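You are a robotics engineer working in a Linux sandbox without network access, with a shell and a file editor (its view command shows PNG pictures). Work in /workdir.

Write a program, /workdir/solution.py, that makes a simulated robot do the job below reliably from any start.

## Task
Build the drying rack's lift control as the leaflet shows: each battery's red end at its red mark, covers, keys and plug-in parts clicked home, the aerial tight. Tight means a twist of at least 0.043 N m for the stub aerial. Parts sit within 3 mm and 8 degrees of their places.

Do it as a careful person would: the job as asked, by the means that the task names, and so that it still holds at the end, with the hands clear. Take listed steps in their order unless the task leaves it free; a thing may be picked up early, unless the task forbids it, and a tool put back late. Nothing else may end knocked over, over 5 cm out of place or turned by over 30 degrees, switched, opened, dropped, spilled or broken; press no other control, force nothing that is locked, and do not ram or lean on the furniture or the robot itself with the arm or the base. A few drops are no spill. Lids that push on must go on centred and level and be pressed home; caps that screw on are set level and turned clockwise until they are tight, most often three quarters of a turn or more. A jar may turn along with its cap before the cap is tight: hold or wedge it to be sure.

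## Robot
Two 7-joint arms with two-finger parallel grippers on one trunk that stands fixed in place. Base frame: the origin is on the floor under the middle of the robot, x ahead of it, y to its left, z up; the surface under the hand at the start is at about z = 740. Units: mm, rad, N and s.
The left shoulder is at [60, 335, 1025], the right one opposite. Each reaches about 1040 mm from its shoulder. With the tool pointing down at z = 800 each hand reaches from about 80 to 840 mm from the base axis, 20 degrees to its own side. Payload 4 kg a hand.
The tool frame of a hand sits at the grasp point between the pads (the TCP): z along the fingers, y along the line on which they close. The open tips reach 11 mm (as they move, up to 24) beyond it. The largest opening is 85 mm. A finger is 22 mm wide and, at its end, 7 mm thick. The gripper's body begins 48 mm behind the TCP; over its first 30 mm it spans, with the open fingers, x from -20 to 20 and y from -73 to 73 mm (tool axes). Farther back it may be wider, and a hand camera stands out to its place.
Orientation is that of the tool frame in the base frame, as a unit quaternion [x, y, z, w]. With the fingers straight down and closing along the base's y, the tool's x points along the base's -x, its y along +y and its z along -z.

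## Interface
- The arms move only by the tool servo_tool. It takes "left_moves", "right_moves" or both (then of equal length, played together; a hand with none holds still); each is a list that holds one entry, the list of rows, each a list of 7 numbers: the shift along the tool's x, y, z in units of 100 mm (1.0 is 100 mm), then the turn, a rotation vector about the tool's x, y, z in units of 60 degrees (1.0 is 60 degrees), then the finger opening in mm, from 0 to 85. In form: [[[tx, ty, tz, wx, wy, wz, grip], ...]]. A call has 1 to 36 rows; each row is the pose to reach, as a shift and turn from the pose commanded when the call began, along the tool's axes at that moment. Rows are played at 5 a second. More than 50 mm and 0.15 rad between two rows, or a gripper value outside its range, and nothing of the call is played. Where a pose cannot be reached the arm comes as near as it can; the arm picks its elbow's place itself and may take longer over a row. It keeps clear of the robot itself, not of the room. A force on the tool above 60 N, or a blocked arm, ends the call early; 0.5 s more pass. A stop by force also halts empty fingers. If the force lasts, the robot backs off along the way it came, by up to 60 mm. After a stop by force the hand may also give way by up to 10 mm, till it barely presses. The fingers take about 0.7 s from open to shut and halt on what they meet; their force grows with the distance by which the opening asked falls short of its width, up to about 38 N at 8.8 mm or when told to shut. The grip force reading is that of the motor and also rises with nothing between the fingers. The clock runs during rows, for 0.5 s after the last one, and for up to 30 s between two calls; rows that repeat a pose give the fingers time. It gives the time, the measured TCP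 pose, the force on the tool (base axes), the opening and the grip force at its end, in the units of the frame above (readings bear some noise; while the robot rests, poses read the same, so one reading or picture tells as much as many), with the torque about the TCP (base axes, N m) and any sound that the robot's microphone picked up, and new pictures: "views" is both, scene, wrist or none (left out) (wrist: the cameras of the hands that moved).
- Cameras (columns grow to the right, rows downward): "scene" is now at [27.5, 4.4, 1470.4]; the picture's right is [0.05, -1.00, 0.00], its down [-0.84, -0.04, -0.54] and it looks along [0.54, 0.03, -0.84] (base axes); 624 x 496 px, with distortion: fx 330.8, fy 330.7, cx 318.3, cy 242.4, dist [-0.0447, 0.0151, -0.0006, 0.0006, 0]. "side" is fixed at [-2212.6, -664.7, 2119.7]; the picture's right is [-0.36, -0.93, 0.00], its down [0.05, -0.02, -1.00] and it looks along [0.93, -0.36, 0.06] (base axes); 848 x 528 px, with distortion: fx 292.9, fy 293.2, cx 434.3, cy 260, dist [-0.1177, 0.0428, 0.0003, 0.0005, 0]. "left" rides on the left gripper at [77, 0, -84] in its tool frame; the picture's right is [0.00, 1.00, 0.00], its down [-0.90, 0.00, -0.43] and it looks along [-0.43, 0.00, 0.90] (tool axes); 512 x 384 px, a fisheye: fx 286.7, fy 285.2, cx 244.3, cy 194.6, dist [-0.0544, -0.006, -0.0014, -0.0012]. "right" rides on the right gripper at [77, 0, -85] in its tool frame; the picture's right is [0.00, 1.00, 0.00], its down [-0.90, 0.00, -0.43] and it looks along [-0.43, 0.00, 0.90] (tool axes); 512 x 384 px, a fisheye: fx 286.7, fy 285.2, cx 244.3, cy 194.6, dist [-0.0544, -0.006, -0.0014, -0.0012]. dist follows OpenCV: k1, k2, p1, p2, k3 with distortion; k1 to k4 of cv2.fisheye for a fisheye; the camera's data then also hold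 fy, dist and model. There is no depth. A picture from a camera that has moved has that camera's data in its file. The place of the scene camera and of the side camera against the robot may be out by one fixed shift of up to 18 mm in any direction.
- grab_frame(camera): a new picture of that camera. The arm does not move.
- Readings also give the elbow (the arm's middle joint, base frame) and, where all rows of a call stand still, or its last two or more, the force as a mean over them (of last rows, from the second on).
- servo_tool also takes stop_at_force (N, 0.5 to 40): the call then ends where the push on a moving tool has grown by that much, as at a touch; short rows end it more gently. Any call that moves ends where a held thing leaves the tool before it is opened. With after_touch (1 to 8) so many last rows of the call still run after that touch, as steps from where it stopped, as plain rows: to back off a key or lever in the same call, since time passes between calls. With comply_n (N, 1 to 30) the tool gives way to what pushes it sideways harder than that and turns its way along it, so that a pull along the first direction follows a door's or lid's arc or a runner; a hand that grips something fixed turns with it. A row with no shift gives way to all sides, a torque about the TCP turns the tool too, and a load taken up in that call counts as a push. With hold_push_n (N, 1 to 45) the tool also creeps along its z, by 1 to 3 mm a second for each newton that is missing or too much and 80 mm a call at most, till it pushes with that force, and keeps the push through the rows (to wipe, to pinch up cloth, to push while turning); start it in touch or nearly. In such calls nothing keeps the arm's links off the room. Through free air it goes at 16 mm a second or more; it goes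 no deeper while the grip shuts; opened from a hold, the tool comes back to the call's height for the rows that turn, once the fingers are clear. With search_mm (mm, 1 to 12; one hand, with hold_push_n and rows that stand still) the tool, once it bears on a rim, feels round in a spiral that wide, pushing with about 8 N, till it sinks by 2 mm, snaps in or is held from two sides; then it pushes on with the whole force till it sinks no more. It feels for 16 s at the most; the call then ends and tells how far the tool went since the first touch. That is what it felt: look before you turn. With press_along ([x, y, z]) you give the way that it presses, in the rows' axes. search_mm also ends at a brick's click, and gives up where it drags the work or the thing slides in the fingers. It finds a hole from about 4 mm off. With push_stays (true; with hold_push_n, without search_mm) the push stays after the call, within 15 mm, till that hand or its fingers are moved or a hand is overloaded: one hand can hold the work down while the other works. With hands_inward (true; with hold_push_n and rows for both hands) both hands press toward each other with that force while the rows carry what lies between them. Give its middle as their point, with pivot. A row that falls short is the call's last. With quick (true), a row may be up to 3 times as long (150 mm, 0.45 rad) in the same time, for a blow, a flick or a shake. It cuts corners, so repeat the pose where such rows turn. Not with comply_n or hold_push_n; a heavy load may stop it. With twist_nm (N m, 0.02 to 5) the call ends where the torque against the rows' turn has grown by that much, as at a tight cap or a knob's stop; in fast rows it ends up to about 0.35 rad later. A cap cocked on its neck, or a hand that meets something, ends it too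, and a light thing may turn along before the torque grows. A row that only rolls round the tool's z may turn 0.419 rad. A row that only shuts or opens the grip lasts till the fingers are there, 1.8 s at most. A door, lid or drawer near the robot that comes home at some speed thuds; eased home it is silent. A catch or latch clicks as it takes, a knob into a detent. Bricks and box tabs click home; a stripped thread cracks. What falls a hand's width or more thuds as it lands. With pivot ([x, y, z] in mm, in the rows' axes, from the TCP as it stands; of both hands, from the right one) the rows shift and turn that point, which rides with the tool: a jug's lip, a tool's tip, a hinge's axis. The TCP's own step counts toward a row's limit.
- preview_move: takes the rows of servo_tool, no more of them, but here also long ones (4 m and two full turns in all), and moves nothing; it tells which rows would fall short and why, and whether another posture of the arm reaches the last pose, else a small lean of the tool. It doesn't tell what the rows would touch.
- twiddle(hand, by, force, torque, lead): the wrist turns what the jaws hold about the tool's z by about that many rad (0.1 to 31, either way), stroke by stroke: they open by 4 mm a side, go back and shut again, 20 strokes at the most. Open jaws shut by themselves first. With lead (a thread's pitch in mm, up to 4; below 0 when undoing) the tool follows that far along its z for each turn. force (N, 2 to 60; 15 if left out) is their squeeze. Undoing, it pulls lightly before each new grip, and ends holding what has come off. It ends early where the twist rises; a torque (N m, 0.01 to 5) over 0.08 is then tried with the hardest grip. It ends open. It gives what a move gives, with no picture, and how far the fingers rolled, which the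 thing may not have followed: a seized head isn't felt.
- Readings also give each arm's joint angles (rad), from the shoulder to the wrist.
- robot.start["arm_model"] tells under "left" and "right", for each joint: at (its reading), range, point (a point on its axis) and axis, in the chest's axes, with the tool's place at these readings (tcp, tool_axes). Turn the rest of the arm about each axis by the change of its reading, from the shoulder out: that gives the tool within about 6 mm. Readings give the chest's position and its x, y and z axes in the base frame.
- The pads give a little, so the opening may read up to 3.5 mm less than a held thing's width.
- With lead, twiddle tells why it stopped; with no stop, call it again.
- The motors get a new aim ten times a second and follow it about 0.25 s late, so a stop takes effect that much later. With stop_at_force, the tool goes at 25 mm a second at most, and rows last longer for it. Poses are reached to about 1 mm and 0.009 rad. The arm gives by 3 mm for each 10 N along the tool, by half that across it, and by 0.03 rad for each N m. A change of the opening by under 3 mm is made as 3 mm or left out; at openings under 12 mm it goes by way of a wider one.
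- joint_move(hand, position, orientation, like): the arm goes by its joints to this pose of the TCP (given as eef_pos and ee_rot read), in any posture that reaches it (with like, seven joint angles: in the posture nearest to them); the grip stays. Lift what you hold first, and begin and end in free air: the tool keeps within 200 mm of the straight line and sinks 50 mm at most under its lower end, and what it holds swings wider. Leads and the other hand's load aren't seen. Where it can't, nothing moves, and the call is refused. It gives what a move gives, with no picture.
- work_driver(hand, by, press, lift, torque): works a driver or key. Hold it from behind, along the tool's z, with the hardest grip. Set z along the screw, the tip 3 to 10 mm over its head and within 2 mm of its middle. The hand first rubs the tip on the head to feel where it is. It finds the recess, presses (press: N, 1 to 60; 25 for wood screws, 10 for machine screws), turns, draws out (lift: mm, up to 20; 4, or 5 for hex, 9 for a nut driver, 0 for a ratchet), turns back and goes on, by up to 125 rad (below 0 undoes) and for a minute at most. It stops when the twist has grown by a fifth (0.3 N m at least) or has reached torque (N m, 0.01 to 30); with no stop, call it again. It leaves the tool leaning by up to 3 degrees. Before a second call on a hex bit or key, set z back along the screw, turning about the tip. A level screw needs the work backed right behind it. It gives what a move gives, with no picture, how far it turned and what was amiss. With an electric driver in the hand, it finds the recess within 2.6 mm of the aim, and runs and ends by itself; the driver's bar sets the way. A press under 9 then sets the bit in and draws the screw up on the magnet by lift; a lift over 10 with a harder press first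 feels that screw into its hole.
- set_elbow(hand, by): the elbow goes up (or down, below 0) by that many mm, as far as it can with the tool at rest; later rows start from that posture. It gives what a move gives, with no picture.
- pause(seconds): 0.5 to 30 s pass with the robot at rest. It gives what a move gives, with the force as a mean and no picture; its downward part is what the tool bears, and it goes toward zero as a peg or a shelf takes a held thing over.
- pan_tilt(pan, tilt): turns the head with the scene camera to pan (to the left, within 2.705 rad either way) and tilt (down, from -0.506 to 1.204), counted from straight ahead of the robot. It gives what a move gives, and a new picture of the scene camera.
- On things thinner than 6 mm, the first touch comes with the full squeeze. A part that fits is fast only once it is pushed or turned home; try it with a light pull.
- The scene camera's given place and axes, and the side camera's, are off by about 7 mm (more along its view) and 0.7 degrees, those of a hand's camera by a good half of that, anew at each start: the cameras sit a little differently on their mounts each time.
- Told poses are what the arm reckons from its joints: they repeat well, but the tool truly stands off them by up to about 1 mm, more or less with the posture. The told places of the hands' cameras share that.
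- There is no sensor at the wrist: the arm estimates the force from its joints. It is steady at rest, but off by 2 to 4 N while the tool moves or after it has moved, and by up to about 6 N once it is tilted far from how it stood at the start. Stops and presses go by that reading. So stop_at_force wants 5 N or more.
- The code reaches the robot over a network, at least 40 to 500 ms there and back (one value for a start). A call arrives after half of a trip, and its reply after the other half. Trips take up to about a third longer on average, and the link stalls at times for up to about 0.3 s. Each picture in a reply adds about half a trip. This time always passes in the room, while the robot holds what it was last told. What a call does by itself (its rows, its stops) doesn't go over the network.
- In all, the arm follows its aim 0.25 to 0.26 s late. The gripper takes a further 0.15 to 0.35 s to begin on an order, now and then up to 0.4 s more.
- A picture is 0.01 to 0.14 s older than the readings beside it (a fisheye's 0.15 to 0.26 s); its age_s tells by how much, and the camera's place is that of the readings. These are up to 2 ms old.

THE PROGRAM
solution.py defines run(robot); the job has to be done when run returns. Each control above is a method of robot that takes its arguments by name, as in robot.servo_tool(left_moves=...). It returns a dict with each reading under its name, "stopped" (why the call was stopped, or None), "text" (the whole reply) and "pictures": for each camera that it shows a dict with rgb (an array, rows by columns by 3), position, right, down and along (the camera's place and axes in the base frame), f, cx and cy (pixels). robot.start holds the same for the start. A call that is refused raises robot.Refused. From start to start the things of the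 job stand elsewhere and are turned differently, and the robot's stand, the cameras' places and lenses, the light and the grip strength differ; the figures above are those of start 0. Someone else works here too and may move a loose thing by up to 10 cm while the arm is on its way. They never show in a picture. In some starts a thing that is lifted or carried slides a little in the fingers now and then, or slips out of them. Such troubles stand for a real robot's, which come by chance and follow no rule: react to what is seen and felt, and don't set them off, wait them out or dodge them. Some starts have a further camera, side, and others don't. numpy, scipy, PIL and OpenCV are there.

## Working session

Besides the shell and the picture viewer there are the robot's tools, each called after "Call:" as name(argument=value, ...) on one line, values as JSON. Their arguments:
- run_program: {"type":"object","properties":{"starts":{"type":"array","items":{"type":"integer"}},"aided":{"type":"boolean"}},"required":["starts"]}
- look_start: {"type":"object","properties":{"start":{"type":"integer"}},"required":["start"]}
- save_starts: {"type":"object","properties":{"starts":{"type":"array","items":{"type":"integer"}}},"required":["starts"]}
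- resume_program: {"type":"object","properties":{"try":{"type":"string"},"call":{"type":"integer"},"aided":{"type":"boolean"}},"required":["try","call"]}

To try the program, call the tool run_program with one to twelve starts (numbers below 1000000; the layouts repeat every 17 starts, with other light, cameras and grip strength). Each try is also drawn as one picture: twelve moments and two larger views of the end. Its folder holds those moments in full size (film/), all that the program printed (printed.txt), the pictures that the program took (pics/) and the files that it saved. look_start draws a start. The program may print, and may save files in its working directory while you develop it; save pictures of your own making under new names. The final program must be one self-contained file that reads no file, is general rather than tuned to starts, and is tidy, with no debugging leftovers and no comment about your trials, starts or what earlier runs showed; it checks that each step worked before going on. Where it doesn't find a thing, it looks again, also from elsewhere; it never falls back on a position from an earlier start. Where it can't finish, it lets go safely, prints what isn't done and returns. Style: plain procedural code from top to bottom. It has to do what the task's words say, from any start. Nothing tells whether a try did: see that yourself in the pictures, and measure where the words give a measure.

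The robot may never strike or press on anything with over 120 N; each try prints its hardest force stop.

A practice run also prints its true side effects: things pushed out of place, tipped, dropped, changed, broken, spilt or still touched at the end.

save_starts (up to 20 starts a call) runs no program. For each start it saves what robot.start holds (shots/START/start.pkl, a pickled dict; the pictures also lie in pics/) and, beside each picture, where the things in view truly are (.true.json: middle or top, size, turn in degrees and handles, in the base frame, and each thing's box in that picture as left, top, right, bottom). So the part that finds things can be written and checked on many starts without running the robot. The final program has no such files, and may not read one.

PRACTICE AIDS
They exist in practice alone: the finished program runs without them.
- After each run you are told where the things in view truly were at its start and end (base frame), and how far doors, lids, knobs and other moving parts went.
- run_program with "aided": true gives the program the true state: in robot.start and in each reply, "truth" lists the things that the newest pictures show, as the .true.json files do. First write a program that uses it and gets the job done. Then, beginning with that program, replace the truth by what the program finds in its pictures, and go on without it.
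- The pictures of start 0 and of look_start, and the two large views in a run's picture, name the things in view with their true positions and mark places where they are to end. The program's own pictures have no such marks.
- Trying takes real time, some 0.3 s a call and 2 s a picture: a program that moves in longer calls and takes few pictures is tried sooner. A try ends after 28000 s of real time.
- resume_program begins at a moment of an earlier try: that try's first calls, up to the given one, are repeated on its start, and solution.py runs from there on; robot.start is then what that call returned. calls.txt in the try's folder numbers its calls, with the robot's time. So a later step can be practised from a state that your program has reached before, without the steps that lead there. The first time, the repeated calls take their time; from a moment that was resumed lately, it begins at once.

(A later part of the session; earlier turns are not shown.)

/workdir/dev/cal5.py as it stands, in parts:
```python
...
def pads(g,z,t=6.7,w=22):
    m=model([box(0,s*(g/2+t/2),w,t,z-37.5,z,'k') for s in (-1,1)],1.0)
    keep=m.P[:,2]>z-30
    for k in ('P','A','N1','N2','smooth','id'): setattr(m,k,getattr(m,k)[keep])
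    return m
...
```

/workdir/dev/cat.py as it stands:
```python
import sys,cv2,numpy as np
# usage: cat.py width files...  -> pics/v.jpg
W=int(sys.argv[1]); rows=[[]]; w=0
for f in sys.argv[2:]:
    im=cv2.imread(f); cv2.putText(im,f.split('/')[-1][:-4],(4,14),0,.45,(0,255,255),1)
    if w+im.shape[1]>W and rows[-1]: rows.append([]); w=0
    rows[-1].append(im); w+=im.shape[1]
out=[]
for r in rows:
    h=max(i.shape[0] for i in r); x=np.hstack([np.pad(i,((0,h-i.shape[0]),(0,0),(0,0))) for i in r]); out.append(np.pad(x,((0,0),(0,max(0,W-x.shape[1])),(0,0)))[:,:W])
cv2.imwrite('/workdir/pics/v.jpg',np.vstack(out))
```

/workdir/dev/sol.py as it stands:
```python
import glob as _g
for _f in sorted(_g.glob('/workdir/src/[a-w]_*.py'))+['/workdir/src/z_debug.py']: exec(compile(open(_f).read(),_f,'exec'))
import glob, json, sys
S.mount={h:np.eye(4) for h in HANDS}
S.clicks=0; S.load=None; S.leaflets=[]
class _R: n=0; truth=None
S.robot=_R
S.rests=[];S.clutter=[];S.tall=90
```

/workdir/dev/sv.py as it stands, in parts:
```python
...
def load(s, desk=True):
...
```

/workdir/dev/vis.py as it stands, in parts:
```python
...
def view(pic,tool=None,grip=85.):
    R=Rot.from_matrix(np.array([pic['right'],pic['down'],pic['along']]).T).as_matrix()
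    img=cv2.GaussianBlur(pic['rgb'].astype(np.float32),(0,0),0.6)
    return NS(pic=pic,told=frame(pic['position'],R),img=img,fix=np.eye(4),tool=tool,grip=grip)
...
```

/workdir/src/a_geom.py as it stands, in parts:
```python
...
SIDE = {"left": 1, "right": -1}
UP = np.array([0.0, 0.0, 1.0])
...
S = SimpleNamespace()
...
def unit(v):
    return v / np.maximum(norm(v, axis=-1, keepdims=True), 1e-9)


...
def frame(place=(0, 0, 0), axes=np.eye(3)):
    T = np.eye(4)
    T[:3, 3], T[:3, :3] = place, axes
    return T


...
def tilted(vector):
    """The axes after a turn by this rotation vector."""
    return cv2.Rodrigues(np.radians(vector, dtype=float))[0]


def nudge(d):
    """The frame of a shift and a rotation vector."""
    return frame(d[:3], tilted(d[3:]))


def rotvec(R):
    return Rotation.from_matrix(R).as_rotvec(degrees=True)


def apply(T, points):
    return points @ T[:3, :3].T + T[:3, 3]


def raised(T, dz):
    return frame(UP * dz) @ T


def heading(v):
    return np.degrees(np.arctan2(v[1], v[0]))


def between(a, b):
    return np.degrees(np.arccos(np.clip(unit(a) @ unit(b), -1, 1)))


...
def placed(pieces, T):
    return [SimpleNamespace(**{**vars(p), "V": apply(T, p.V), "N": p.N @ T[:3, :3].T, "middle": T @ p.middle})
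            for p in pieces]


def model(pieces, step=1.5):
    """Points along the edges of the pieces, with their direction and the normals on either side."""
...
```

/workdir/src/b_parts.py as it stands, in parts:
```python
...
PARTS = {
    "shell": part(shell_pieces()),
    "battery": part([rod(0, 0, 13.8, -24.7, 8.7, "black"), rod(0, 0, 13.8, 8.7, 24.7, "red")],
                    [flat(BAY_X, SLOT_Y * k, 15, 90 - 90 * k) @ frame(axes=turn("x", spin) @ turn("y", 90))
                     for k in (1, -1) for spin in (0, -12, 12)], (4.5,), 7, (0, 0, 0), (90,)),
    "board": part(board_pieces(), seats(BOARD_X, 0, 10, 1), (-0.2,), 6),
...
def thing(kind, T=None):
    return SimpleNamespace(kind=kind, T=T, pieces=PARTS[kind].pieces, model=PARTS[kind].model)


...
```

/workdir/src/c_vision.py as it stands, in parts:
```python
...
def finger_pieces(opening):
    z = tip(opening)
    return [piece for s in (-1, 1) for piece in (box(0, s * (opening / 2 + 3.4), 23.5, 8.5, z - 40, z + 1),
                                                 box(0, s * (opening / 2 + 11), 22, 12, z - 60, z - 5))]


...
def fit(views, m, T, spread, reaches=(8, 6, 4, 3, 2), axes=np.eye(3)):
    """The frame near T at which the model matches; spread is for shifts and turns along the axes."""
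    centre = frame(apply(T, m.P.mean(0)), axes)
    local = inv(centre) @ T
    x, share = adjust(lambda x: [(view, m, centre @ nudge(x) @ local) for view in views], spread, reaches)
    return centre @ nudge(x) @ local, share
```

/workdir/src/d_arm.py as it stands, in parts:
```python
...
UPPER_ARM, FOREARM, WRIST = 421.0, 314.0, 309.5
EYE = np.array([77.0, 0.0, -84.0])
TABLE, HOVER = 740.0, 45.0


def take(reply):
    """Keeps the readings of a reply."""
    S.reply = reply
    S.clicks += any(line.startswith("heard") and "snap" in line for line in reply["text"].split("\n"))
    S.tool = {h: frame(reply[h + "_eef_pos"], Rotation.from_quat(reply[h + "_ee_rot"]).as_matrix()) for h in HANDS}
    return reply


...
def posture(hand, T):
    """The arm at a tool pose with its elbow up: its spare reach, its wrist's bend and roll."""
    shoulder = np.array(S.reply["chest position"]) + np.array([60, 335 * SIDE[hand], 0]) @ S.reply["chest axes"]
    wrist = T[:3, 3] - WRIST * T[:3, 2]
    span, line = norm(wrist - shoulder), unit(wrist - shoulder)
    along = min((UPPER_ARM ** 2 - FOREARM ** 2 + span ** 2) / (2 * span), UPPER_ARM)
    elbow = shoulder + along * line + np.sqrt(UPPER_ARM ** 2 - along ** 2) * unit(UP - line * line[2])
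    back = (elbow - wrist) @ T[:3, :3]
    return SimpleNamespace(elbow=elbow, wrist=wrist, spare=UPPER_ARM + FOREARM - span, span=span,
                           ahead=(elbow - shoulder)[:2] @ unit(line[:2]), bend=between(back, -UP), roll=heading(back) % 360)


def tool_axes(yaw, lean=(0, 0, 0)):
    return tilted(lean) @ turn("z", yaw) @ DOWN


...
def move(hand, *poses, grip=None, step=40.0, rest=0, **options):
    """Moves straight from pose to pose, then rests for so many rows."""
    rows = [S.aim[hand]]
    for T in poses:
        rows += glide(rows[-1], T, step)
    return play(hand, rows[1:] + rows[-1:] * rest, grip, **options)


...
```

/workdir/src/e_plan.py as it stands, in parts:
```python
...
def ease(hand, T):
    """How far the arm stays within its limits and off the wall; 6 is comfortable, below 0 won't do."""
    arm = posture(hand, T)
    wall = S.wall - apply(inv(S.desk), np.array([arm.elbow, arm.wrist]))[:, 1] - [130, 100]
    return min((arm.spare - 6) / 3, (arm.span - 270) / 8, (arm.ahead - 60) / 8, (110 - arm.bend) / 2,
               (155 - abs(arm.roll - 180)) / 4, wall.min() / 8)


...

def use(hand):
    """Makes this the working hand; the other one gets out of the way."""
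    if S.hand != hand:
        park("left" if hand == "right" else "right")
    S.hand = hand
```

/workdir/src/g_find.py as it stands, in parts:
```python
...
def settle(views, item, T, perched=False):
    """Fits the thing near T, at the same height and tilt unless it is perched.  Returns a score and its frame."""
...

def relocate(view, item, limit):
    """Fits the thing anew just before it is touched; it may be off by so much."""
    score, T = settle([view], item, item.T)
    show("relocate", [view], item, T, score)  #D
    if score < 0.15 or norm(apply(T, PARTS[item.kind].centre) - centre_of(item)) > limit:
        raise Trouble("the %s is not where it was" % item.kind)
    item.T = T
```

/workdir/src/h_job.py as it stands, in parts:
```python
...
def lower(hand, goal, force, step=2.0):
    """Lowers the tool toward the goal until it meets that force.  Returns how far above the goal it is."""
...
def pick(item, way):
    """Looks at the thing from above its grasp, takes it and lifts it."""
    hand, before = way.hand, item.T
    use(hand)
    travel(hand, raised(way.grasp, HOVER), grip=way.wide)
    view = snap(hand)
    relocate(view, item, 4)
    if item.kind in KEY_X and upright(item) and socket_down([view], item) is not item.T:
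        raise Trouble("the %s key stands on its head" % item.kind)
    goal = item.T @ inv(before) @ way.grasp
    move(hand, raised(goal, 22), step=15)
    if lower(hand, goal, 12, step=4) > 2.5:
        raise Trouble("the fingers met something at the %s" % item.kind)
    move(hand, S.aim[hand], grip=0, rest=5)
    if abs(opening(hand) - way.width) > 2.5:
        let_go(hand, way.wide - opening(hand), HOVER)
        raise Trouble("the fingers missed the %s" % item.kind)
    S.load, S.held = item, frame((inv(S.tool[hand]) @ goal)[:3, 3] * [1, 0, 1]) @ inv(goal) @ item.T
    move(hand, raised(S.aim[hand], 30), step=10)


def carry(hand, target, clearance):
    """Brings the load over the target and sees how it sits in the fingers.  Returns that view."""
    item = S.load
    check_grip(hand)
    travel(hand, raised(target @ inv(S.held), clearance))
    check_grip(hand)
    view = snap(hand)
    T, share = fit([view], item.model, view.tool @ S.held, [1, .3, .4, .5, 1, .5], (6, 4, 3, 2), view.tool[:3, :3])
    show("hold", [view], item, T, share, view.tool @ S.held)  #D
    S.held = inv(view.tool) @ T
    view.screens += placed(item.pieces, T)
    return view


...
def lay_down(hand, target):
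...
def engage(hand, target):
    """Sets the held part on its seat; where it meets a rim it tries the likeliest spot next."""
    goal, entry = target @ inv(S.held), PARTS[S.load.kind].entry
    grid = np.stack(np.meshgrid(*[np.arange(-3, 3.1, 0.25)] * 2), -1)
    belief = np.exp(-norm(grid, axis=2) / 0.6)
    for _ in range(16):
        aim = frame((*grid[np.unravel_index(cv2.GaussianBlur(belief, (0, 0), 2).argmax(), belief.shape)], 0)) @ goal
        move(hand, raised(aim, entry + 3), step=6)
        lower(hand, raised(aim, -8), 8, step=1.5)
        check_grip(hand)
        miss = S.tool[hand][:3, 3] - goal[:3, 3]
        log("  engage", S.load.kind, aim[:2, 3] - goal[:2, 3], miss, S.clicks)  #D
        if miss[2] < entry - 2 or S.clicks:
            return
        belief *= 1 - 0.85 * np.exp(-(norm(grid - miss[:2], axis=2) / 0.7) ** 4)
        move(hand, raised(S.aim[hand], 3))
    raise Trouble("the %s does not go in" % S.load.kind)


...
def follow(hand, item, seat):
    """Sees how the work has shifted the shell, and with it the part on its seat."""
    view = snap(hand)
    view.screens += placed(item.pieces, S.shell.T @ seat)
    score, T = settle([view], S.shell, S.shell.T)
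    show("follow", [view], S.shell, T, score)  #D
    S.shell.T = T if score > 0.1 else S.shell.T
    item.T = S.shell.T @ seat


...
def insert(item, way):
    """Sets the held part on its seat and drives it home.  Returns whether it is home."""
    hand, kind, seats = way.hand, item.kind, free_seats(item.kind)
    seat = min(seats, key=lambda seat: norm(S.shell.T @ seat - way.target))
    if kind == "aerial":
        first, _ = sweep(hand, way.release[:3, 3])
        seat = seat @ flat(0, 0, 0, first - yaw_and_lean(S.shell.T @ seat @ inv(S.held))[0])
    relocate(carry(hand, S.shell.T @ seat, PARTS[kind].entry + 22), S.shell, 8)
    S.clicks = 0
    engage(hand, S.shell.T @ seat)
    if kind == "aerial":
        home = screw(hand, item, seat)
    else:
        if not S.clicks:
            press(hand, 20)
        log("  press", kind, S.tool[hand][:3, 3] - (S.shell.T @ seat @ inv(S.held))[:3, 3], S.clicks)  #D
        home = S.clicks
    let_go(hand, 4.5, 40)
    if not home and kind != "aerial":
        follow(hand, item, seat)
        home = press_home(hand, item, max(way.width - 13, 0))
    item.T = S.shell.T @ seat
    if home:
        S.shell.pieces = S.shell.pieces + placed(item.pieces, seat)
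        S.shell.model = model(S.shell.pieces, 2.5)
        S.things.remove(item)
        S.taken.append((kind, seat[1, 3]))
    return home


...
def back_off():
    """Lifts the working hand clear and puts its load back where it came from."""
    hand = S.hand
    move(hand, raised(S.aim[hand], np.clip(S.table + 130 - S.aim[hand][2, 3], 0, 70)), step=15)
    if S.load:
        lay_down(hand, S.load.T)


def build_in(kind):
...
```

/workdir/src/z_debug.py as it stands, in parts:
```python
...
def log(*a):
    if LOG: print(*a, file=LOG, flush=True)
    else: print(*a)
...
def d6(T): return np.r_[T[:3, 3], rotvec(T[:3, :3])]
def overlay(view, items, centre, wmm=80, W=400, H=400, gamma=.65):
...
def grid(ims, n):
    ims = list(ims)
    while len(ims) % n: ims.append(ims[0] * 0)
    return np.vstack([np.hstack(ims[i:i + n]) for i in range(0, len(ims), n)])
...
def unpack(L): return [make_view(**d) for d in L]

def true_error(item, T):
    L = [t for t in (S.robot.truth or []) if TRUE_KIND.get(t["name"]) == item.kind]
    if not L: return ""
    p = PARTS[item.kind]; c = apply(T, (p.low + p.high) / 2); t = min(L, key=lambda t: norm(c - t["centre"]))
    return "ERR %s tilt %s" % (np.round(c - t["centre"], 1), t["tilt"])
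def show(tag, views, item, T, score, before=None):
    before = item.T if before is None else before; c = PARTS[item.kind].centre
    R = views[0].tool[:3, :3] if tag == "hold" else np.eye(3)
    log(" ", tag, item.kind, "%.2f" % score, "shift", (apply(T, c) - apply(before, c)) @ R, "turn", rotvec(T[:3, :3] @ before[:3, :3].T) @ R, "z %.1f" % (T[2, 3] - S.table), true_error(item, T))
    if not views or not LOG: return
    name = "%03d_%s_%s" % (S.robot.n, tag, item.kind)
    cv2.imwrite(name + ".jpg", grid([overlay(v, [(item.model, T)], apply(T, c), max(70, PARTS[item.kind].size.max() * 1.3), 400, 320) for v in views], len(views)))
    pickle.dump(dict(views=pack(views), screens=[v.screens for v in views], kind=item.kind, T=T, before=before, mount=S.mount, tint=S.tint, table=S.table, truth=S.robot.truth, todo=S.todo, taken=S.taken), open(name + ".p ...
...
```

```bash
cd /workdir; python3 - <<'E'
import json,glob,numpy as np
for s in sorted(int(x.split('/')[1]) for x in glob.glob('shots/*/start.pkl')):
    L=[]
    for f in glob.glob(f'shots/{s}/pics/*scene*.true.json'): L=json.load(open(f))
    L=L if isinstance(L,list) else L.get('things',L)
    for t in L:
        if t['name'] in('control leaflet',): 
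            a=np.radians(t['yaw']); n=np.array([-np.sin(a),np.cos(a)]); 
            print(s,t['centre'],t['yaw'],'wall dist from origin %.0f'%(n@t['centre'][:2]+63),'from left shoulder %.0f'%(n@t['centre'][:2]+63-n@[60,335]), [ (u['centre'],u['yaw']) for u in L if 'shell' in u['name']])
E
cat dev/t18.py
```

```text
0 [678.0, 140.0, 887.0] -45.0 wall dist from origin 641 from left shoulder 362 [([583.0, 55.0, 748.0], -52.0)]
1 [642.0, 176.0, 887.0] -45.0 wall dist from origin 641 from left shoulder 362 [([527.0, 60.0, 748.0], -45.0)]
2 [618.0, 131.0, 887.0] -45.0 wall dist from origin 593 from left shoulder 313 [([535.0, -33.0, 748.0], -47.0)]
5 [636.0, 120.0, 887.0] -45.0 wall dist from origin 598 from left shoulder 318 [([552.0, -4.0, 748.0], -31.0)]
6 [710.0, 178.0, 887.0] -46.0 wall dist from origin 697 from left shoulder 422 [([598.0, 60.0, 748.0], -45.0)]
8 [726.0, 165.0, 887.0] -46.0 wall dist from origin 700 from left shoulder 424 [([633.0, 25.0, 748.0], -45.0)]
9 [749.0, 282.0, 887.0] -45.0 wall dist from origin 792 from left shoulder 513 [([633.0, 166.0, 748.0], -45.0)]
10 [710.0, 243.0, 887.0] -44.0 wall dist from origin 731 from left shoulder 448 [([627.0, 145.0, 748.0], -43.0)]
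11 [678.0, 70.0, 887.0] -45.0 wall dist from origin 592 from left shoulder 313 [([547.0, -41.0, 748.0], -51.0)]
13 [678.0, 211.0, 887.0] -45.0 wall dist from origin 692 from left shoulder 412 [([562.0, 95.0, 748.0], -45.0)]
14 [708.0, 119.0, 887.0] -44.0 wall dist from origin 640 from left shoulder 358 [([562.0, 25.0, 748.0], -45.0)]
16 [717.0, 171.0, 887.0] -46.0 wall dist from origin 698 from left shoulder 422 [([584.0, 54.0, 748.0], -47.0)]
from sol import *
class R: n=0; truth=None
for s in map(int,sys.argv[1:]):
    restore('st%d.pkl'%s); S.robot=R; S.load=None; S.hand='right'; out=[]; S.taken=[]
    for kind in ORDER:
        L=[t for t in S.things if t.kind==kind]
        if not L: out.append(kind+' MISSING'); continue
        item=L[0]; o=[]; t0=time.time()
        for k in range(4):
            way=None
            try: way=plan(item)
            except Trouble: pass
            if not way: o.append('NONE'); break
            o.append('%s%.0f/%.0f'%(way.hand[0],way.cost,norm(yaw_and_lean(way.grasp)[1]))); S.hand=way.hand; o[-1]+='' if S.tall==90 else 'T%d'%S.tall
            if way.final: break
            item.T=way.target
        if kind=='aerial' and way:
            S.load=item; log_=log; log=lambda *a:0; import sol; sol.log=log; a,b=sweep(way.hand,way.release[:3,3]); S.load=None; o.append('sw%d'%(a-b))
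        out.append(kind[:3]+' '+','.join(o)+(' %.0fs'%(time.time()-t0) if time.time()-t0>2 else ''))
        seat=inv(S.shell.T)@way.target if way else free_seats(kind)[0]
        S.things.remove(item); seat=min(free_seats(kind),key=lambda q:norm(q-seat)); S.taken.append((kind,seat[1,3])); S.shell.pieces=S.shell.pieces+placed(item.pieces,seat)
    print(s,s%17,' | '.join(out),flush=True)
```

View /workdir/start0/pics/000_side.png

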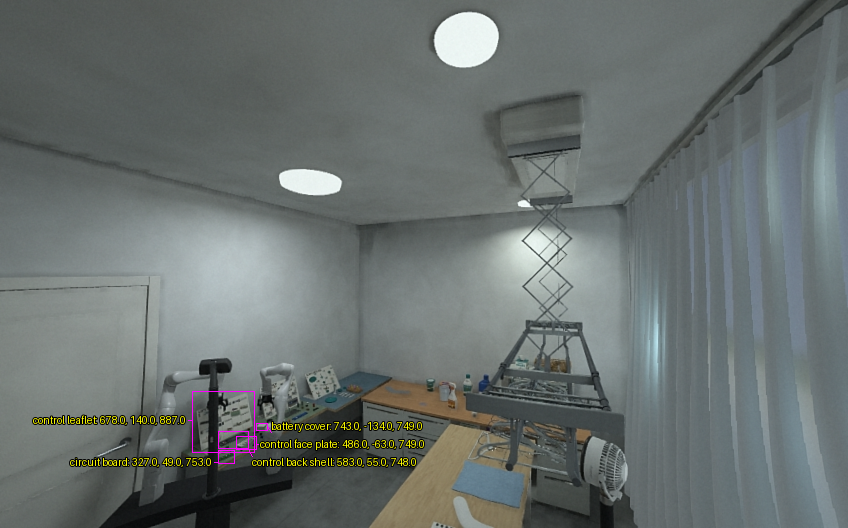

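```bash
cd /workdir; python3 dev/cat.py 1200 runs/027_start0/0{58_follow,74_relocate,80_follow,98_relocate}_shell.jpg runs/027_start0/{195_relocate,217_relocate}_shell.jpg
```

```text
(no output)
```

View /workdir/pics/v.jpg

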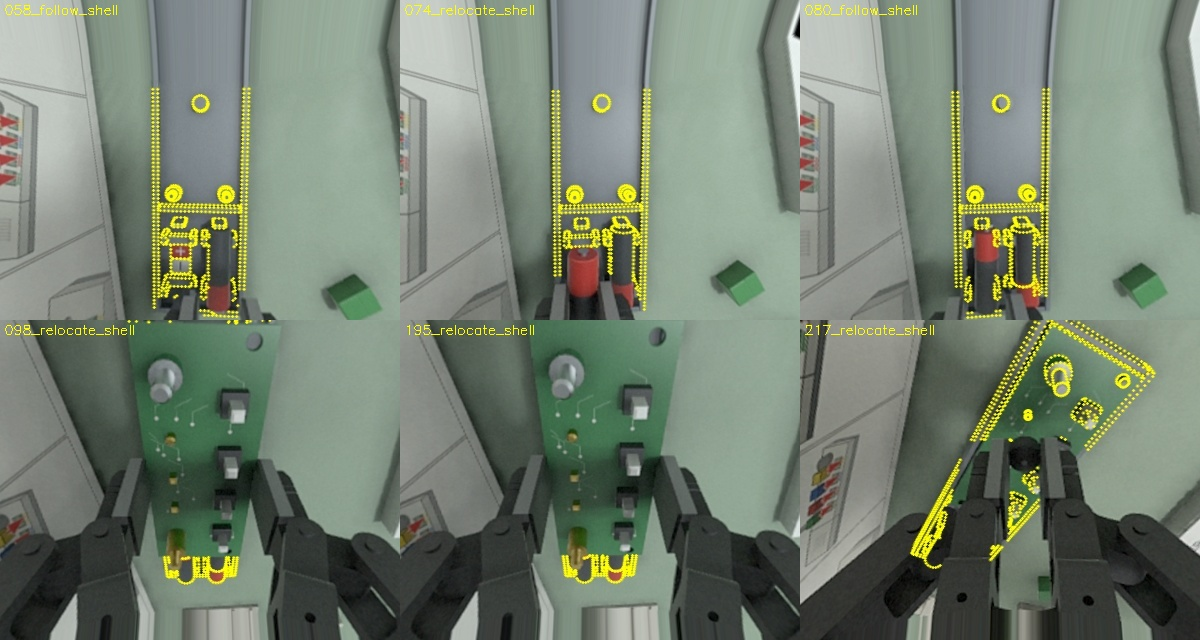

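```bash
cd /workdir/dev; cat sol.py; export OMP_NUM_THREADS=1 OPENBLAS_NUM_THREADS=1; cat > t20.py <<'E'
from sol import *
d=pickle.load(open('../shots/0/start.pkl','rb'))
def fk(hand,q):
    m=d['arm_model'][hand]; T=np.eye(4); pts=[]
    for p,a,at,x in zip(m['point'],m['axis'],m['at'],q):
        p=np.array(p); pts.append(apply(T,p)+[0,0,1025])
        T=T@frame(p)@frame(axes=tilted(np.array(a)*np.degrees(x-at)))@frame(-p)
    return np.array(pts+[apply(T,np.array(m['tcp']))+[0,0,1025]])
print(fk('right',[0.8,1.3,-0.7,1.,1.3,1.9,-2.5])[3:])
print(fk('right',[0.9,1.2,-0.5,1.1,-2.,-1.7,0.5])[3:])
E
python3 t20.py; grep "servo l" ../runs/027_start0/log.txt | sed -n '$p' | cut -c1-200;  grep "servo l" ../runs/027_start0/log.txt | grep -n "#20[0-9]\|#21" | cut -c1-200
```

```text
import glob as _g
for _f in sorted(_g.glob('/workdir/src/[a-w]_*.py'))+['/workdir/src/z_debug.py']: exec(compile(open(_f).read(),_f,'exec'))
import glob, json, sys
S.mount={h:np.eye(4) for h in HANDS}
S.clicks=0; S.load=None; S.leaflets=[]
class _R: n=0; truth=None
S.robot=_R
S.rests=[];S.clutter=[];S.tall=90
[[ 346.67  -44.74 1141.49]
 [ 361.93  140.13 1046.3 ]
 [ 371.67  232.74  995.82]
 [ 437.31  111.88  900.21]
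 [ 493.08    9.38  819.29]]
[[ 307.95  -27.49 1180.3 ]
 [ 324.59  145.73 1065.45]
 [ 335.83  232.49 1005.74]
 [ 412.59  125.15  902.58]
 [ 477.58   34.16  815.05]]
  #375 servo l 26  [340.1, 320.6, 867.8] F [0.7, 0.4, -0.3] g 85.2 el [157, 305, 1433] q [ 0.3  0.2  0.3  2.3 -0.1  0.6  0.1]
117:  #200 servo l 6  [604.6, 28.0, 810.4] F [-0.3, 0.1, -0.1] g 54.0 el [361, 168, 1270] q [ 0.5  0.9  0.   1.1 -0.   1.1  0.4]
118:  #202 servo l 5  [604.9, 27.3, 787.1] F [0.0, 0.9, -0.4] g 36.0 el [368, 164, 1259] q [ 0.5  1.   0.   1.1 -0.   1.   0.4]
119:  #203 servo l 18 {'stop_at_force': 25} [605.4, 27.7, 775.4] F [-1.0, -0.2, 2.4] g 36.0 el [372, 164, 1252] q [ 0.5  1.   0.   1.1 -0.   1.   0.4] stopped in row 16 (left hand): the force on the t
120:  #204 servo l 3  [604.3, 27.7, 809.6] F [0.7, -0.1, -0.8] g 36.0 el [362, 169, 1270] q [ 0.5  0.9  0.   1.1 -0.   1.1  0.4]
121:  #205 servo l 21  [340.2, 320.1, 867.9] F [1.0, -0.6, 0.1] g 36.0 el [157, 313, 1434] q [ 0.2  0.2  0.2  2.3 -0.1  0.6  0.1]
```

```bash
cd /workdir; rm -rf src_old2; cp -r src src_old2; python3 - <<'E'
import re
def sub(f,a,b):
    s=open(f).read(); assert s.count(a)==1,(f,a,s.count(a)); open(f,'w').write(s.replace(a,b))
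sub('src/d_arm.py','''    back = (elbow - wrist) @ T[:3, :3]
    return SimpleNamespace(elbow=elbow, wrist=wrist, spare=UPPER_ARM + FOREARM - span, span=span,
                           ahead=(elbow - shoulder)[:2] @ unit(line[:2]), bend=between(back, -UP), roll=heading(back) % 360)
''','''    back = (elbow - wrist) @ T[:3, :3]
    inward = np.cross(np.cross(elbow - shoulder, wrist - elbow), wrist - elbow)
    return SimpleNamespace(elbow=elbow, wrist=wrist, spare=UPPER_ARM + FOREARM - span, span=span,
                           ahead=(elbow - shoulder)[:2] @ unit(line[:2]), bend=between(back, -UP),
                           flex=90 - between(inward, T[:3, 2]), roll=heading(back) % 360)
''')
sub('src/d_arm.py','''TABLE, HOVER = 740.0, 45.0
''','''TABLE, HOVER = 740.0, 45.0
HOME = np.array([320.0, 320.0])
''')
sub('src/e_plan.py','''    return min((arm.spare - 6) / 3, (arm.span - 270) / 8, (arm.ahead - 60) / 8, (110 - arm.bend) / 2,
               (155 - abs(arm.roll - 180)) / 4, wall.min() / 8)
''','''    other = min(norm(point[:2] - HOME * [1, -SIDE[hand]]) for point in (arm.wrist, T[:3, 3])) - 170
    return min((arm.spare - 6) / 3, (arm.span - 270) / 8, (arm.ahead - 60) / 8, (110 - arm.bend) / 2, arm.flex / 3,
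               (155 - abs(arm.roll - 180)) / 4, wall.min() / 8, other / 8)
''')
sub('src/e_plan.py','''"""How far the arm stays within its limits and off the wall; 6 is comfortable, below 0 won't do."""''','''"""How far the arm stays within its limits, off the wall and off the other hand; 6 is ample, below 0 won't do."""''')
E
cd dev; export OMP_NUM_THREADS=1 OPENBLAS_NUM_THREADS=1; (time python3 t18.py 0 18 19 3 21 5 23 24 25 > /tmp/a.txt &  python3 t18.py 26 27 28 12 30 31 32 33 > /tmp/b.txt; wait); cat /tmp/a.txt /tmp/b.txt
```

```text
0 0 bat l3/0 | bat l14/10 | boa l9/0 | buz l3/0 | rad r10/20 | cov r11/10 | pla r7/0 | aer r3/9,l22/44,l2/0,sw180 | whe r3/0 | gre l31/35,l4/0 | yel r12/35,r4/0 | red r6/14,r11/35,r6/0 | blu r11/35,r4/0
18 1 bat l5/0 | bat l11/10 | boa l9/0 | buz l2/0 | rad l8/20 | cov r9/0 | pla r7/0 | aer l5/9,l21/44,l2/0,sw180 | whe l2/0 | gre l20/35,l4/0 | yel r4/0,r25/35,r4/0 | red r3/0,r11/35,r6/0 | blu r12/14,r11/35,r4/0
19 2 bat l3/0 | bat l10/0 | boa r10/0 | buz l5/0 | rad l10/0 | cov r8/0 | pla r7/0 | aer r4/9,r17/44,r2/0,sw180 | whe r2/0 | gre l5/0,r31/35,r4/0 | yel r3/0,r16/35,r4/0 | red r15/27,r15/45,r6/0 | blu r4/0,r15/45,r4/0
3 3 bat l8/1 | bat l6/0 | boa l13/25 | buzzer MISSING | rad l9/20 | cov r9/0 | pla r7/0 | aer r4/9,r24/44,l3/0,sw179 | whe l4/0 | gre r6/0,r19/35,l5/0 | yel r4/0,r17/35,r5/0 | red r17/35,r6/0 | blu l7/14,l16/45,l5/0
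21 4 bat l9/8 | bat l17/12 | boa l9/5 | buz l3/0 | rad l9/0 | cov r15/20 | pla r7/0 | aer r4/9,r12/44,r3/0,sw180 | whe r2/0 | gre r4/0,r13/35,r4/0 | yel r4/0,r12/35,r4/0 | red r15/35,r6/0 | blu r11/35,r4/0
5 5 bat l3/0 | bat l14/2 | boa l9/4 | buz r3/0 | rad l10/0 | cov r8/0 | pla r7/0 | aer r3/9,r14/44,r2/0,sw180 | whe r2/0 | gre r14/45,r4/0 | yel r23/35,r4/0 | red r14/45,r6/0 | blu r3/0,r34/35,r4/0
23 6 bat l3/0 | bat l12/2 | boa l20/7 | buz l2/0 | rad l9/0 | cov l9/10 | pla l7/0 | aer r5/9,r11/44,l3/0,sw180 | whe l3/0 | gre r12/35,r5/0 | yel r4/0,r15/35,r4/0 | red r4/0,r10/35,r6/0 | blu r3/0,r10/35,r5/0
24 7 bat l3/0 | bat l14/11 | boa l9/15 | buz l2/0 | rad l9/0 | cov l10/10 | pla r10/0 | aer r4/9,r13/44,l3/0,sw180 | whe l2/0 | gre l3/0,r12/35,l5/0 | yel l14/45,l4/0 | red r15/35,l7/0 | blu r18/35,l5/0
25 8 bat l6/8 | bat l14/5 | boa r10/5 | buz l5/0 | radio MISSING | cov r10/10 | pla r7/0 | aer l25/54,l2/0,sw180 | whe r5/10 | gre r4/0,r11/35,r4/0 | yel l29/45,r5/0 | red r17/35,r6/0 | blu r14/35,r4/0
26 9 bat l9/2 | bat l14/2 | boa l9/6 | buz l3/0 | rad l10/0 | cov l12/20 | pla l8/10 | aer r19/44,l3/0,sw180 | whe l7/20 | gre r12/35,l5/0 | yel l6/14,l15/35,l4/0 | red l4/0,l23/35,l6/0 | blu r7/0,l14/35,l4/0
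27 10 bat l3/0 | bat l14/8 | boa l13/20 | buz l2/0 | rad l9/0 | cov l9/10 | pla l7/0 | aer r5/9,r11/44,l3/0,sw180 | whe l8/20 | gre l3/0,l12/45,l4/0 | yel l14/35,l4/0 | red l9/27,r11/35,l7/0 | blu r12/35,l5/0
28 11 bat l3/0 | bat l27/32,r11/0 | boa r9/16 | buz r2/0 | rad r8/20 | cov r7/0 | pla r7/0 | aer r15/44,r2/0,sw180 | whe r2/0 | gre l16/46,r5/0 | yel r5/14,r15/35,r4/0 | red r16/35,r6/0 | blu r28/35,r4/0
12 12 bat l3/0 | bat l19/20 | boa l13/7 | buz l5/10 | rad l10/0 | cov r12/20 | pla r10/20 | aer l21/44,l2/0,sw180 | whe r6/10 | gre r3/0,l12/45,l4/0 | yel r12/35,r7/10 | red l29/45,l6/0 | blu r5/0,l12/45,l6/10
30 13 bat l3/0 | bat l18/20 | boa l9/5 | buz l2/0 | rad l8/1 | cov l8/10 | pla l7/0 | aer l34/44,l2/0,sw180 | whe l3/0 | gre r7/14,r15/35,l5/0 | yel l3/0,l17/35,l4/0 | red r5/0,r10/35,l7/0 | blu r11/37T45,r18/35,l5/0
31 14 bat l3/0 | bat l14/4 | boa l21/10T15 | buz l4/10 | radio MISSING | cov r11/10 | pla r7/0 | aer r3/9,r29/44,r3/0,sw180 | whe r2/0 | gre r3/0,r12/35,r4/0 | yel r4/0,r12/35,r4/0 | red r12/35,r6/0 | blu l4/0,l27/35,l5/0
32 15 bat l10/12 | bat l41/27,l11/10 | boa l9/1 | buz l2/0 | rad l9/0 | cov r10/10 | pla r8/0 | aer r4/9,r12/44,l3/0,sw180 | whe r7/10 | gre r4/0,l17/35,l4/0 | yel r5/0,r12/35,l5/0 | red r5/0,l18/35,l6/0 | blu l29/35,l4/0
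33 16 bat l3/0 | bat l14/1 | boa l9/0 | buz l2/0 | rad l10/10 | cov r12/10 | pla r7/0 | aer r4/9,r17/44,l3/0,sw180 | whe r4/0 | gre r12/35,l5/0 | yel r12/35,r5/0 | red l4/0,r13/35,l7/0 | blu r12/35,r5/0
real	0m34.772s
user	0m34.688s
sys	0m0.044s
```

```bash
cd /workdir; python3 - <<'E'
def sub(f,a,b):
    s=open(f).read(); assert s.count(a)==1,(f,a,s.count(a)); open(f,'w').write(s.replace(a,b))
sub('src/g_find.py','''def relocate(view, item, limit):
    """Fits the thing anew just before it is touched; it may be off by so much."""
    score, T = settle([view], item, item.T)
    show("relocate", [view], item, T, score)  #D
''','''def refit(views, item):
    """The best of the fits that begin at the thing's frame and around it."""
    shifts = [(0, 0, 0)] + [step * S.desk[:3, k] for step in (-3, 3) for k in (0, 1)]
    return max((settle(views, item, frame(shift) @ item.T) for shift in shifts), key=lambda found: found[0])


def relocate(views, item, limit):
    """Fits the thing anew just before it is touched; it may be off by so much."""
    score, T = refit(views, item)
    show("relocate", views, item, T, score)  #D
''')
E
cd dev; cat > t21.py <<'E'
from sol import *
import os
def load(f):
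    d=pickle.load(open(f,'rb')); S.mount=d['mount']; S.tint=d['tint']; S.table=d['table']; S.robot.truth=d['truth']
    st=pickle.load(open(os.path.dirname(f)+'/state00.pkl','rb')); S.desk=st['desk']
    views=unpack(d['views'])
    for v,s in zip(views,d['screens']): v.screens=s
    item=thing(d['kind'],d['before'])
    if d['kind']=='shell':
        for kind,y in d['taken']:
            item.pieces=item.pieces+placed(PARTS[kind].pieces,next(s for s in PARTS[kind].seats if s[1,3]==y))
        item.model=model(item.pieces,2.5)
    return d,views,item
if __name__=='__main__':
  for f in sys.argv[1:]:
    d,views,item=load(f); t0=time.time()
    a,Ta=settle(views,item,item.T); b,Tb=refit(views,item)
    print(f[-32:],'%.2f'%a,true_error(item,Ta),'%.2f'%heading(Ta[:,0]),'| %.2f'%b,true_error(item,Tb),'%.2f'%heading(Tb[:,0]),'%.1fs'%(time.time()-t0))
E
export OMP_NUM_THREADS=1 OPENBLAS_NUM_THREADS=1; python3 t21.py ../runs/027_start0/*_shell.pkl
```

```text
27_start0/052_relocate_shell.pkl 0.54 ERR [-0.5  1.2  0. ] tilt 0 -51.95 | 0.54 ERR [-0.5  1.2  0. ] tilt 0 -51.95 0.3s
/027_start0/058_follow_shell.pkl 0.55 ERR [-0.6  1.1 -0. ] tilt 0 -51.73 | 0.55 ERR [-0.6  1.1 -0. ] tilt 0 -51.73 0.3s
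27_start0/074_relocate_shell.pkl 0.47 ERR [-0.6  1.  -0. ] tilt 0 -51.62 | 0.47 ERR [-0.6  1.  -0. ] tilt 0 -51.62 0.3s
/027_start0/080_follow_shell.pkl 0.25 ERR [ 2.1  2.7 -0. ] tilt 0 -51.11 | 0.42 ERR [-0.2  0.9 -0.1] tilt 0 -50.94 0.3s
27_start0/098_relocate_shell.pkl 0.34 ERR [ 0.4  1.7 -0. ] tilt 0 -50.17 | 0.41 ERR [-0.7  1.  -0. ] tilt 0 -51.06 0.7s
27_start0/195_relocate_shell.pkl 0.45 ERR [-0.5  1.1  0.1] tilt 0 -51.08 | 0.45 ERR [-0.5  1.1  0.1] tilt 0 -51.08 0.7s
/027_start0/201_follow_shell.pkl 0.47 ERR [-1.3  0.9  0.1] tilt 0 -51.16 | 0.47 ERR [-1.3  0.9  0.1] tilt 0 -51.16 0.8s
27_start0/217_relocate_shell.pkl 0.24 ERR [-0.2  0.3  0.1] tilt 0 -51.21 | 0.24 ERR [-0.2  0.3  0.1] tilt 0 -51.21 0.5s
27_start0/234_relocate_shell.pkl 0.46 ERR [-1.2 -0.4  0. ] tilt 0 -51.14 | 0.46 ERR [-1.2 -0.3  0. ] tilt 0 -51.15 0.4s
/027_start0/261_follow_shell.pkl 0.50 ERR [-0.4 -0.2  0. ] tilt 0 -50.84 | 0.51 ERR [-0.5 -0.2  0. ] tilt 0 -50.81 0.4s
27_start0/277_relocate_shell.pkl 0.37 ERR [ 0.3 -1.1  0. ] tilt 0 -50.87 | 0.37 ERR [ 0.3 -1.1  0. ] tilt 0 -50.88 0.4s
/027_start0/283_follow_shell.pkl 0.38 ERR [ 0.1 -1.   0.1] tilt 0 -50.84 | 0.39 ERR [ 0.1 -1.1  0.1] tilt 0 -50.81 0.4s
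27_start0/299_relocate_shell.pkl 0.44 ERR [ 0.5 -0.5  0.1] tilt 0 -50.55 | 0.81 ERR [ 2.8 -3.6  0.1] tilt 0 -50.70 0.4s
```

```bash
cd /workdir/dev; export OMP_NUM_THREADS=1 OPENBLAS_NUM_THREADS=1; cat > t22.py <<'E'
from t21 import *
ims=[]
for f in sys.argv[1:]:
    d,views,item=load(f)
    a,Ta=settle(views,item,item.T); b,Tb=refit(views,item)
    ims+=[overlay(views[0],[(item.model,T)],apply(T,PARTS[item.kind].centre),260,600,480) for T in (Ta,Tb)]
cv2.imwrite('../pics/v.jpg',grid(ims,2))
E
python3 t22.py ../runs/027_start0/299_relocate_shell.pkl
```

```text
(no output)
```

View /workdir/pics/v.jpg

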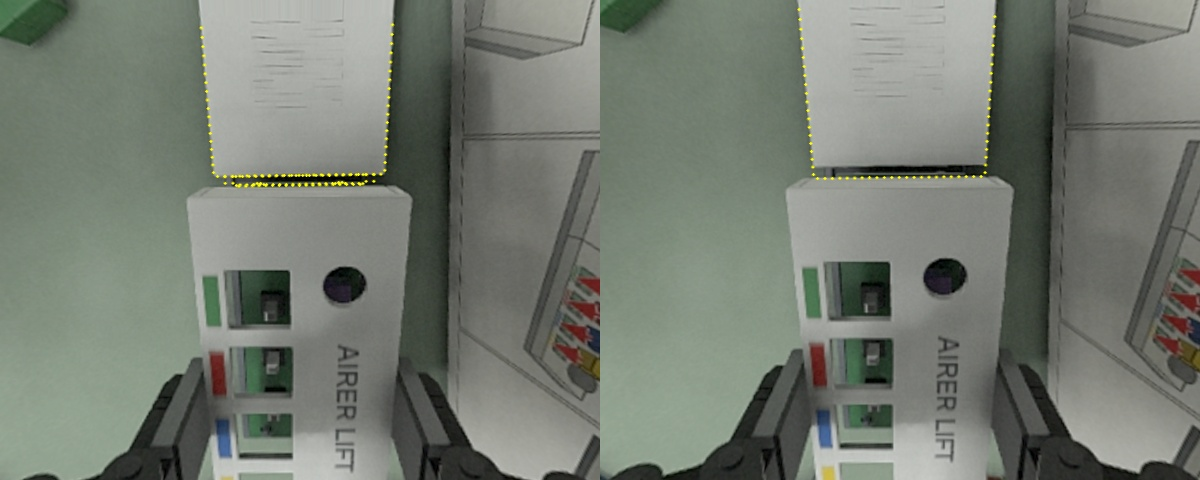

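```bash
cd /workdir; python3 - <<'E'
def sub(f,a,b):
    s=open(f).read(); assert s.count(a)==1,(f,a,s.count(a)); open(f,'w').write(s.replace(a,b))
H='src/h_job.py'
sub(H,'''    relocate(view, item, 4)
''','''    relocate([view], item, 4)
''')
sub(H,'''    T, share = fit([view], item.model, view.tool @ S.held, [1, .3, .4, .5, 1, .5], (6, 4, 3, 2), view.tool[:3, :3])
    show("hold", [view], item, T, share, view.tool @ S.held)  #D
''','''    T, share = in_hand(view, item)
    show("hold", [view], item, T, share, view.tool @ S.held)  #D
''')
sub(H,'''def carry(hand, target, clearance):
''','''def in_hand(view, item):
    """The load's frame and the share of its edges that the view bears out; it may have slid or turned between the pads."""
    axes, found = view.tool[:3, :3], []
    for dx, dz, spin in [(0, 0, 0), (-3, 0, 0), (3, 0, 0), (0, 3, 0), (0, 6, 0), (0, 0, -6), (0, 0, 6)]:
        start = view.tool @ nudge([dx, 0, dz, 0, spin, 0]) @ S.held
        found.append(fit([view], item.model, start, [1, .3, .4, .5, 1, .5], (6, 4, 3, 2), axes))
    best = max(found, key=lambda fitted: fitted[1])
    log("  slide", [round(float(s), 2) for _, s in found])  #D
    return best if best[1] > 1.15 * found[0][1] else found[0]


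def carry(hand, target, clearance):
''')
sub(H,'''        move(hand, raised(aim, entry + 3), step=6)
        lower(hand, raised(aim, -8), 8, step=1.5)
''','''        move(hand, raised(aim, entry + 3), step=6)
        lag = inv(S.tool[hand]) @ S.aim[hand]
        log("  lag", d6(lag))  #D
        lower(hand, raised(aim, -8) @ nudge(0.7 * np.r_[lag[:3, 3], rotvec(lag[:3, :3])]), 8, step=1.5)
''')
sub(H,'''    score, T = settle([view], S.shell, S.shell.T)
''','''    score, T = refit([view], S.shell)
''')
sub(H,'''    relocate(carry(hand, S.shell.T @ seat, PARTS[kind].entry + 22), S.shell, 8)
''','''    beside = [frame(-75 * S.desk[:3, 1] + 15 * UP)] * (PARTS[kind].size.max() > 60)
    relocate([carry(hand, shift @ S.shell.T @ seat, PARTS[kind].entry + 22) for shift in beside + [np.eye(4)]], S.shell, 8)
''')
sub(H,'''    if S.load:
        lay_down(hand, S.load.T)
''','''    if S.load:
        lay_down(hand, S.load.T)
    unwind(hand)
''')
sub('src/e_plan.py','''def use(hand):
''','''def unwind(hand):
    """Turns a wrist that has flipped over back again, well away from the table."""
    joints = S.reply[hand + "_joint angles"]
    if abs(joints[4]) > 2 or joints[5] < 0:
        place = np.r_[HOME * [1, SIDE[hand]], S.table + 200]
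        move(hand, raised(S.aim[hand], place[2] - S.aim[hand][2, 3]), frame(place, S.aim[hand][:3, :3]))
        axes = tool_axes(180 - posture(hand, frame(place, tool_axes(0))).roll)
        take(S.robot.joint_move(hand=hand, position=place.tolist(), orientation=Rotation.from_matrix(axes).as_quat().tolist(),
                                like=[0, 0.3, 0, 2.2, 0, 0.7, 0]))
        S.aim[hand] = S.tool[hand]


def use(hand):
''')
E
sed -i 's/(PARTS\[kind\].size.max() > 60)/int(PARTS[kind].size.max() > 60)/' src/h_job.py
cat build.sh; ./build.sh a_ b_ c_ d_ e_ f_ g_ h_ z_; cd dev; cat > t23.py <<'E'
from t21 import *
for f in sys.argv[1:]:
    d,views,item=load(f); t0=time.time(); v=views[0]; v.screens=placed(finger_pieces(v.opening),v.tool)
    S.held=inv(v.tool)@d['before']
    T,s=in_hand(v,item); c=PARTS[item.kind].centre
    print(f[-30:],'%.2f'%s,(apply(T,c)-apply(d['before'],c))@v.tool[:3,:3],true_error(item,T),'%.1fs'%(time.time()-t0))
E
python3 t23.py ../runs/02[67]_start0/*_hold_*.pkl
```

```text
#!/bin/bash
# usage: build.sh file...   (concatenates src files into solution.py)
cd /workdir; cat $(for f in "$@"; do ls src/$f*.py; done) > solution.py; python3 -c "import ast;ast.parse(open('solution.py').read())"
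  slide [0.59, 0.57, 0.4, 0.59, 0.29, 0.35, 0.57]
26_start0/088_hold_battery.pkl 0.59 [-0.08  0.23  0.23] ERR [-0.1  0.  -0.1] tilt 24 0.0s
  slide [0.52, 0.46, 0.5, 0.45, 0.23, 0.38, 0.4]
26_start0/141_hold_battery.pkl 0.52 [-0.14 -0.36 -0.07] ERR [-0.2  0.7 -1.2] tilt 134 0.0s
  slide [0.66, 0.66, 0.65, 0.58, 0.16, 0.51, 0.38]
26_start0/192_hold_battery.pkl 0.66 [-0.4   0.31 -0.1 ] ERR [-0.7  1.5 -1.5] tilt 134 0.0s
  slide [0.59, 0.6, 0.32, 0.47, 0.22, 0.46, 0.32]
26_start0/240_hold_battery.pkl 0.59 [-0.78 -0.18 -0.23] ERR [-0.3  1.8 -0.9] tilt 135 0.0s
  slide [0.68, 0.65, 0.68, 0.57, 0.37, 0.54, 0.41]
26_start0/291_hold_battery.pkl 0.68 [-0.07  0.09 -0.06] ERR [-0.5  1.  -1.1] tilt 135 0.0s
  slide [0.59, 0.6, 0.59, 0.45, 0.26, 0.33, 0.35]
26_start0/338_hold_battery.pkl 0.59 [-0.54 -0.1  -0.12] ERR [-0.   0.9 -1. ] tilt 135 0.0s
  slide [0.7, 0.67, 0.67, 0.52, 0.19, 0.52, 0.4]
26_start0/389_hold_battery.pkl 0.70 [-0.44  0.11 -0.09] ERR [-0.3  1.6 -1. ] tilt 134 0.0s
  slide [0.6, 0.59, 0.58, 0.41, 0.27, 0.46, 0.4]
26_start0/438_hold_battery.pkl 0.60 [-0.21 -0.17 -0.2 ] ERR [-0.6  1.7 -1.2] tilt 138 0.0s
  slide [0.65, 0.66, 0.63, 0.57, 0.27, 0.56, 0.34]
26_start0/489_hold_battery.pkl 0.65 [ 0.21  0.35 -0.07] ERR [-0.2  0.9 -1.5] tilt 135 0.0s
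  slide [0.59, 0.58, 0.48, 0.43, 0.31, 0.42, 0.31]
27_start0/052_hold_battery.pkl 0.59 [-0.87  0.47 -0.07] ERR [-0.6  0.7 -0.8] tilt 2 0.0s
  slide [0.58, 0.64, 0.61, 0.53, 0.24, 0.52, 0.55]
27_start0/074_hold_battery.pkl 0.58 [-0.03  0.06 -0.18] ERR [-1.1  2.3 -1. ] tilt 135 0.0s
  slide [0.61, 0.61, 0.34, 0.48, 0.22, 0.61, 0.43]
/027_start0/098_hold_board.pkl 0.61 [-0.45  0.14 -0.57] ERR [ 0.2  0.9 -0.3] tilt 0 0.1s
  slide [0.61, 0.47, 0.33, 0.62, 0.3, 0.61, 0.6]
/027_start0/149_hold_board.pkl 0.61 [0.1  0.11 0.02] ERR [0.1 0.4 0. ] tilt 0 0.1s
  slide [0.64, 0.47, 0.41, 0.66, 0.29, 0.59, 0.63]
/027_start0/195_hold_board.pkl 0.64 [0.19 0.08 0.07] ERR [-0.4  0.5 -0.2] tilt 0 0.1s
  slide [0.42, 0.22, 0.43, 0.42, 0.18, 0.41, 0.34]
027_start0/217_hold_buzzer.pkl 0.42 [0.24 0.09 0.08] ERR [-0.8 -0.2 -0.7] tilt 0 0.0s
  slide [0.74, 0.51, 0.74, 0.7, 0.41, 0.56, 0.73]
/027_start0/234_hold_radio.pkl 0.74 [ 0.02 -0.31 -0.  ] ERR [ 0.1 -0.5 -0.9] tilt 1 0.0s
  slide [0.81, 0.81, 0.33, 0.51, 0.24, 0.78, 0.82]
/027_start0/277_hold_cover.pkl 0.81 [-0.27 -0.09 -0.25] ERR [-0.2 -0.4  0. ] tilt 0 0.0s
  slide [0.87, 0.87, 0.57, 0.85, 0.36, 0.87, 0.87]
/027_start0/299_hold_plate.pkl 0.87 [-0.16 -0.11 -0.4 ] ERR [-0.2 -0.4 -0.6] tilt 0 0.0s
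  slide [0.47, 0.46, 0.46, 0.58, 0.22, 0.38, 0.59]
027_start0/317_hold_aerial.pkl 0.59 [ 0.77 -0.03 -0.3 ] ERR [ 1.5  0.5 -0.5] tilt 99 0.0s
  slide [0.47, 0.47, 0.5, 0.52, 0.36, 0.39, 0.46]
027_start0/331_hold_aerial.pkl 0.47 [-0.43 -0.07  0.06] ERR [-0.  -0.2 -2.1] tilt 5 0.0s
  slide [0.47, 0.41, 0.47, 0.51, 0.4, 0.38, 0.54]
027_start0/339_hold_aerial.pkl 0.54 [ 0.37  0.04 -0.44] ERR [0.9 1.2 1.2] tilt 99 0.0s
  slide [0.48, 0.47, 0.38, 0.52, 0.37, 0.43, 0.43]
027_start0/388_hold_aerial.pkl 0.48 [-0.65  0.01  0.01] ERR [ 0.1 -0.3 -2.7] tilt 7 0.0s
  slide [0.48, 0.43, 0.48, 0.52, 0.48, 0.4, 0.59]
027_start0/395_hold_aerial.pkl 0.59 [ 0.42  0.54 -0.32] ERR [1.1 0.9 1.8] tilt 99 0.0s
```

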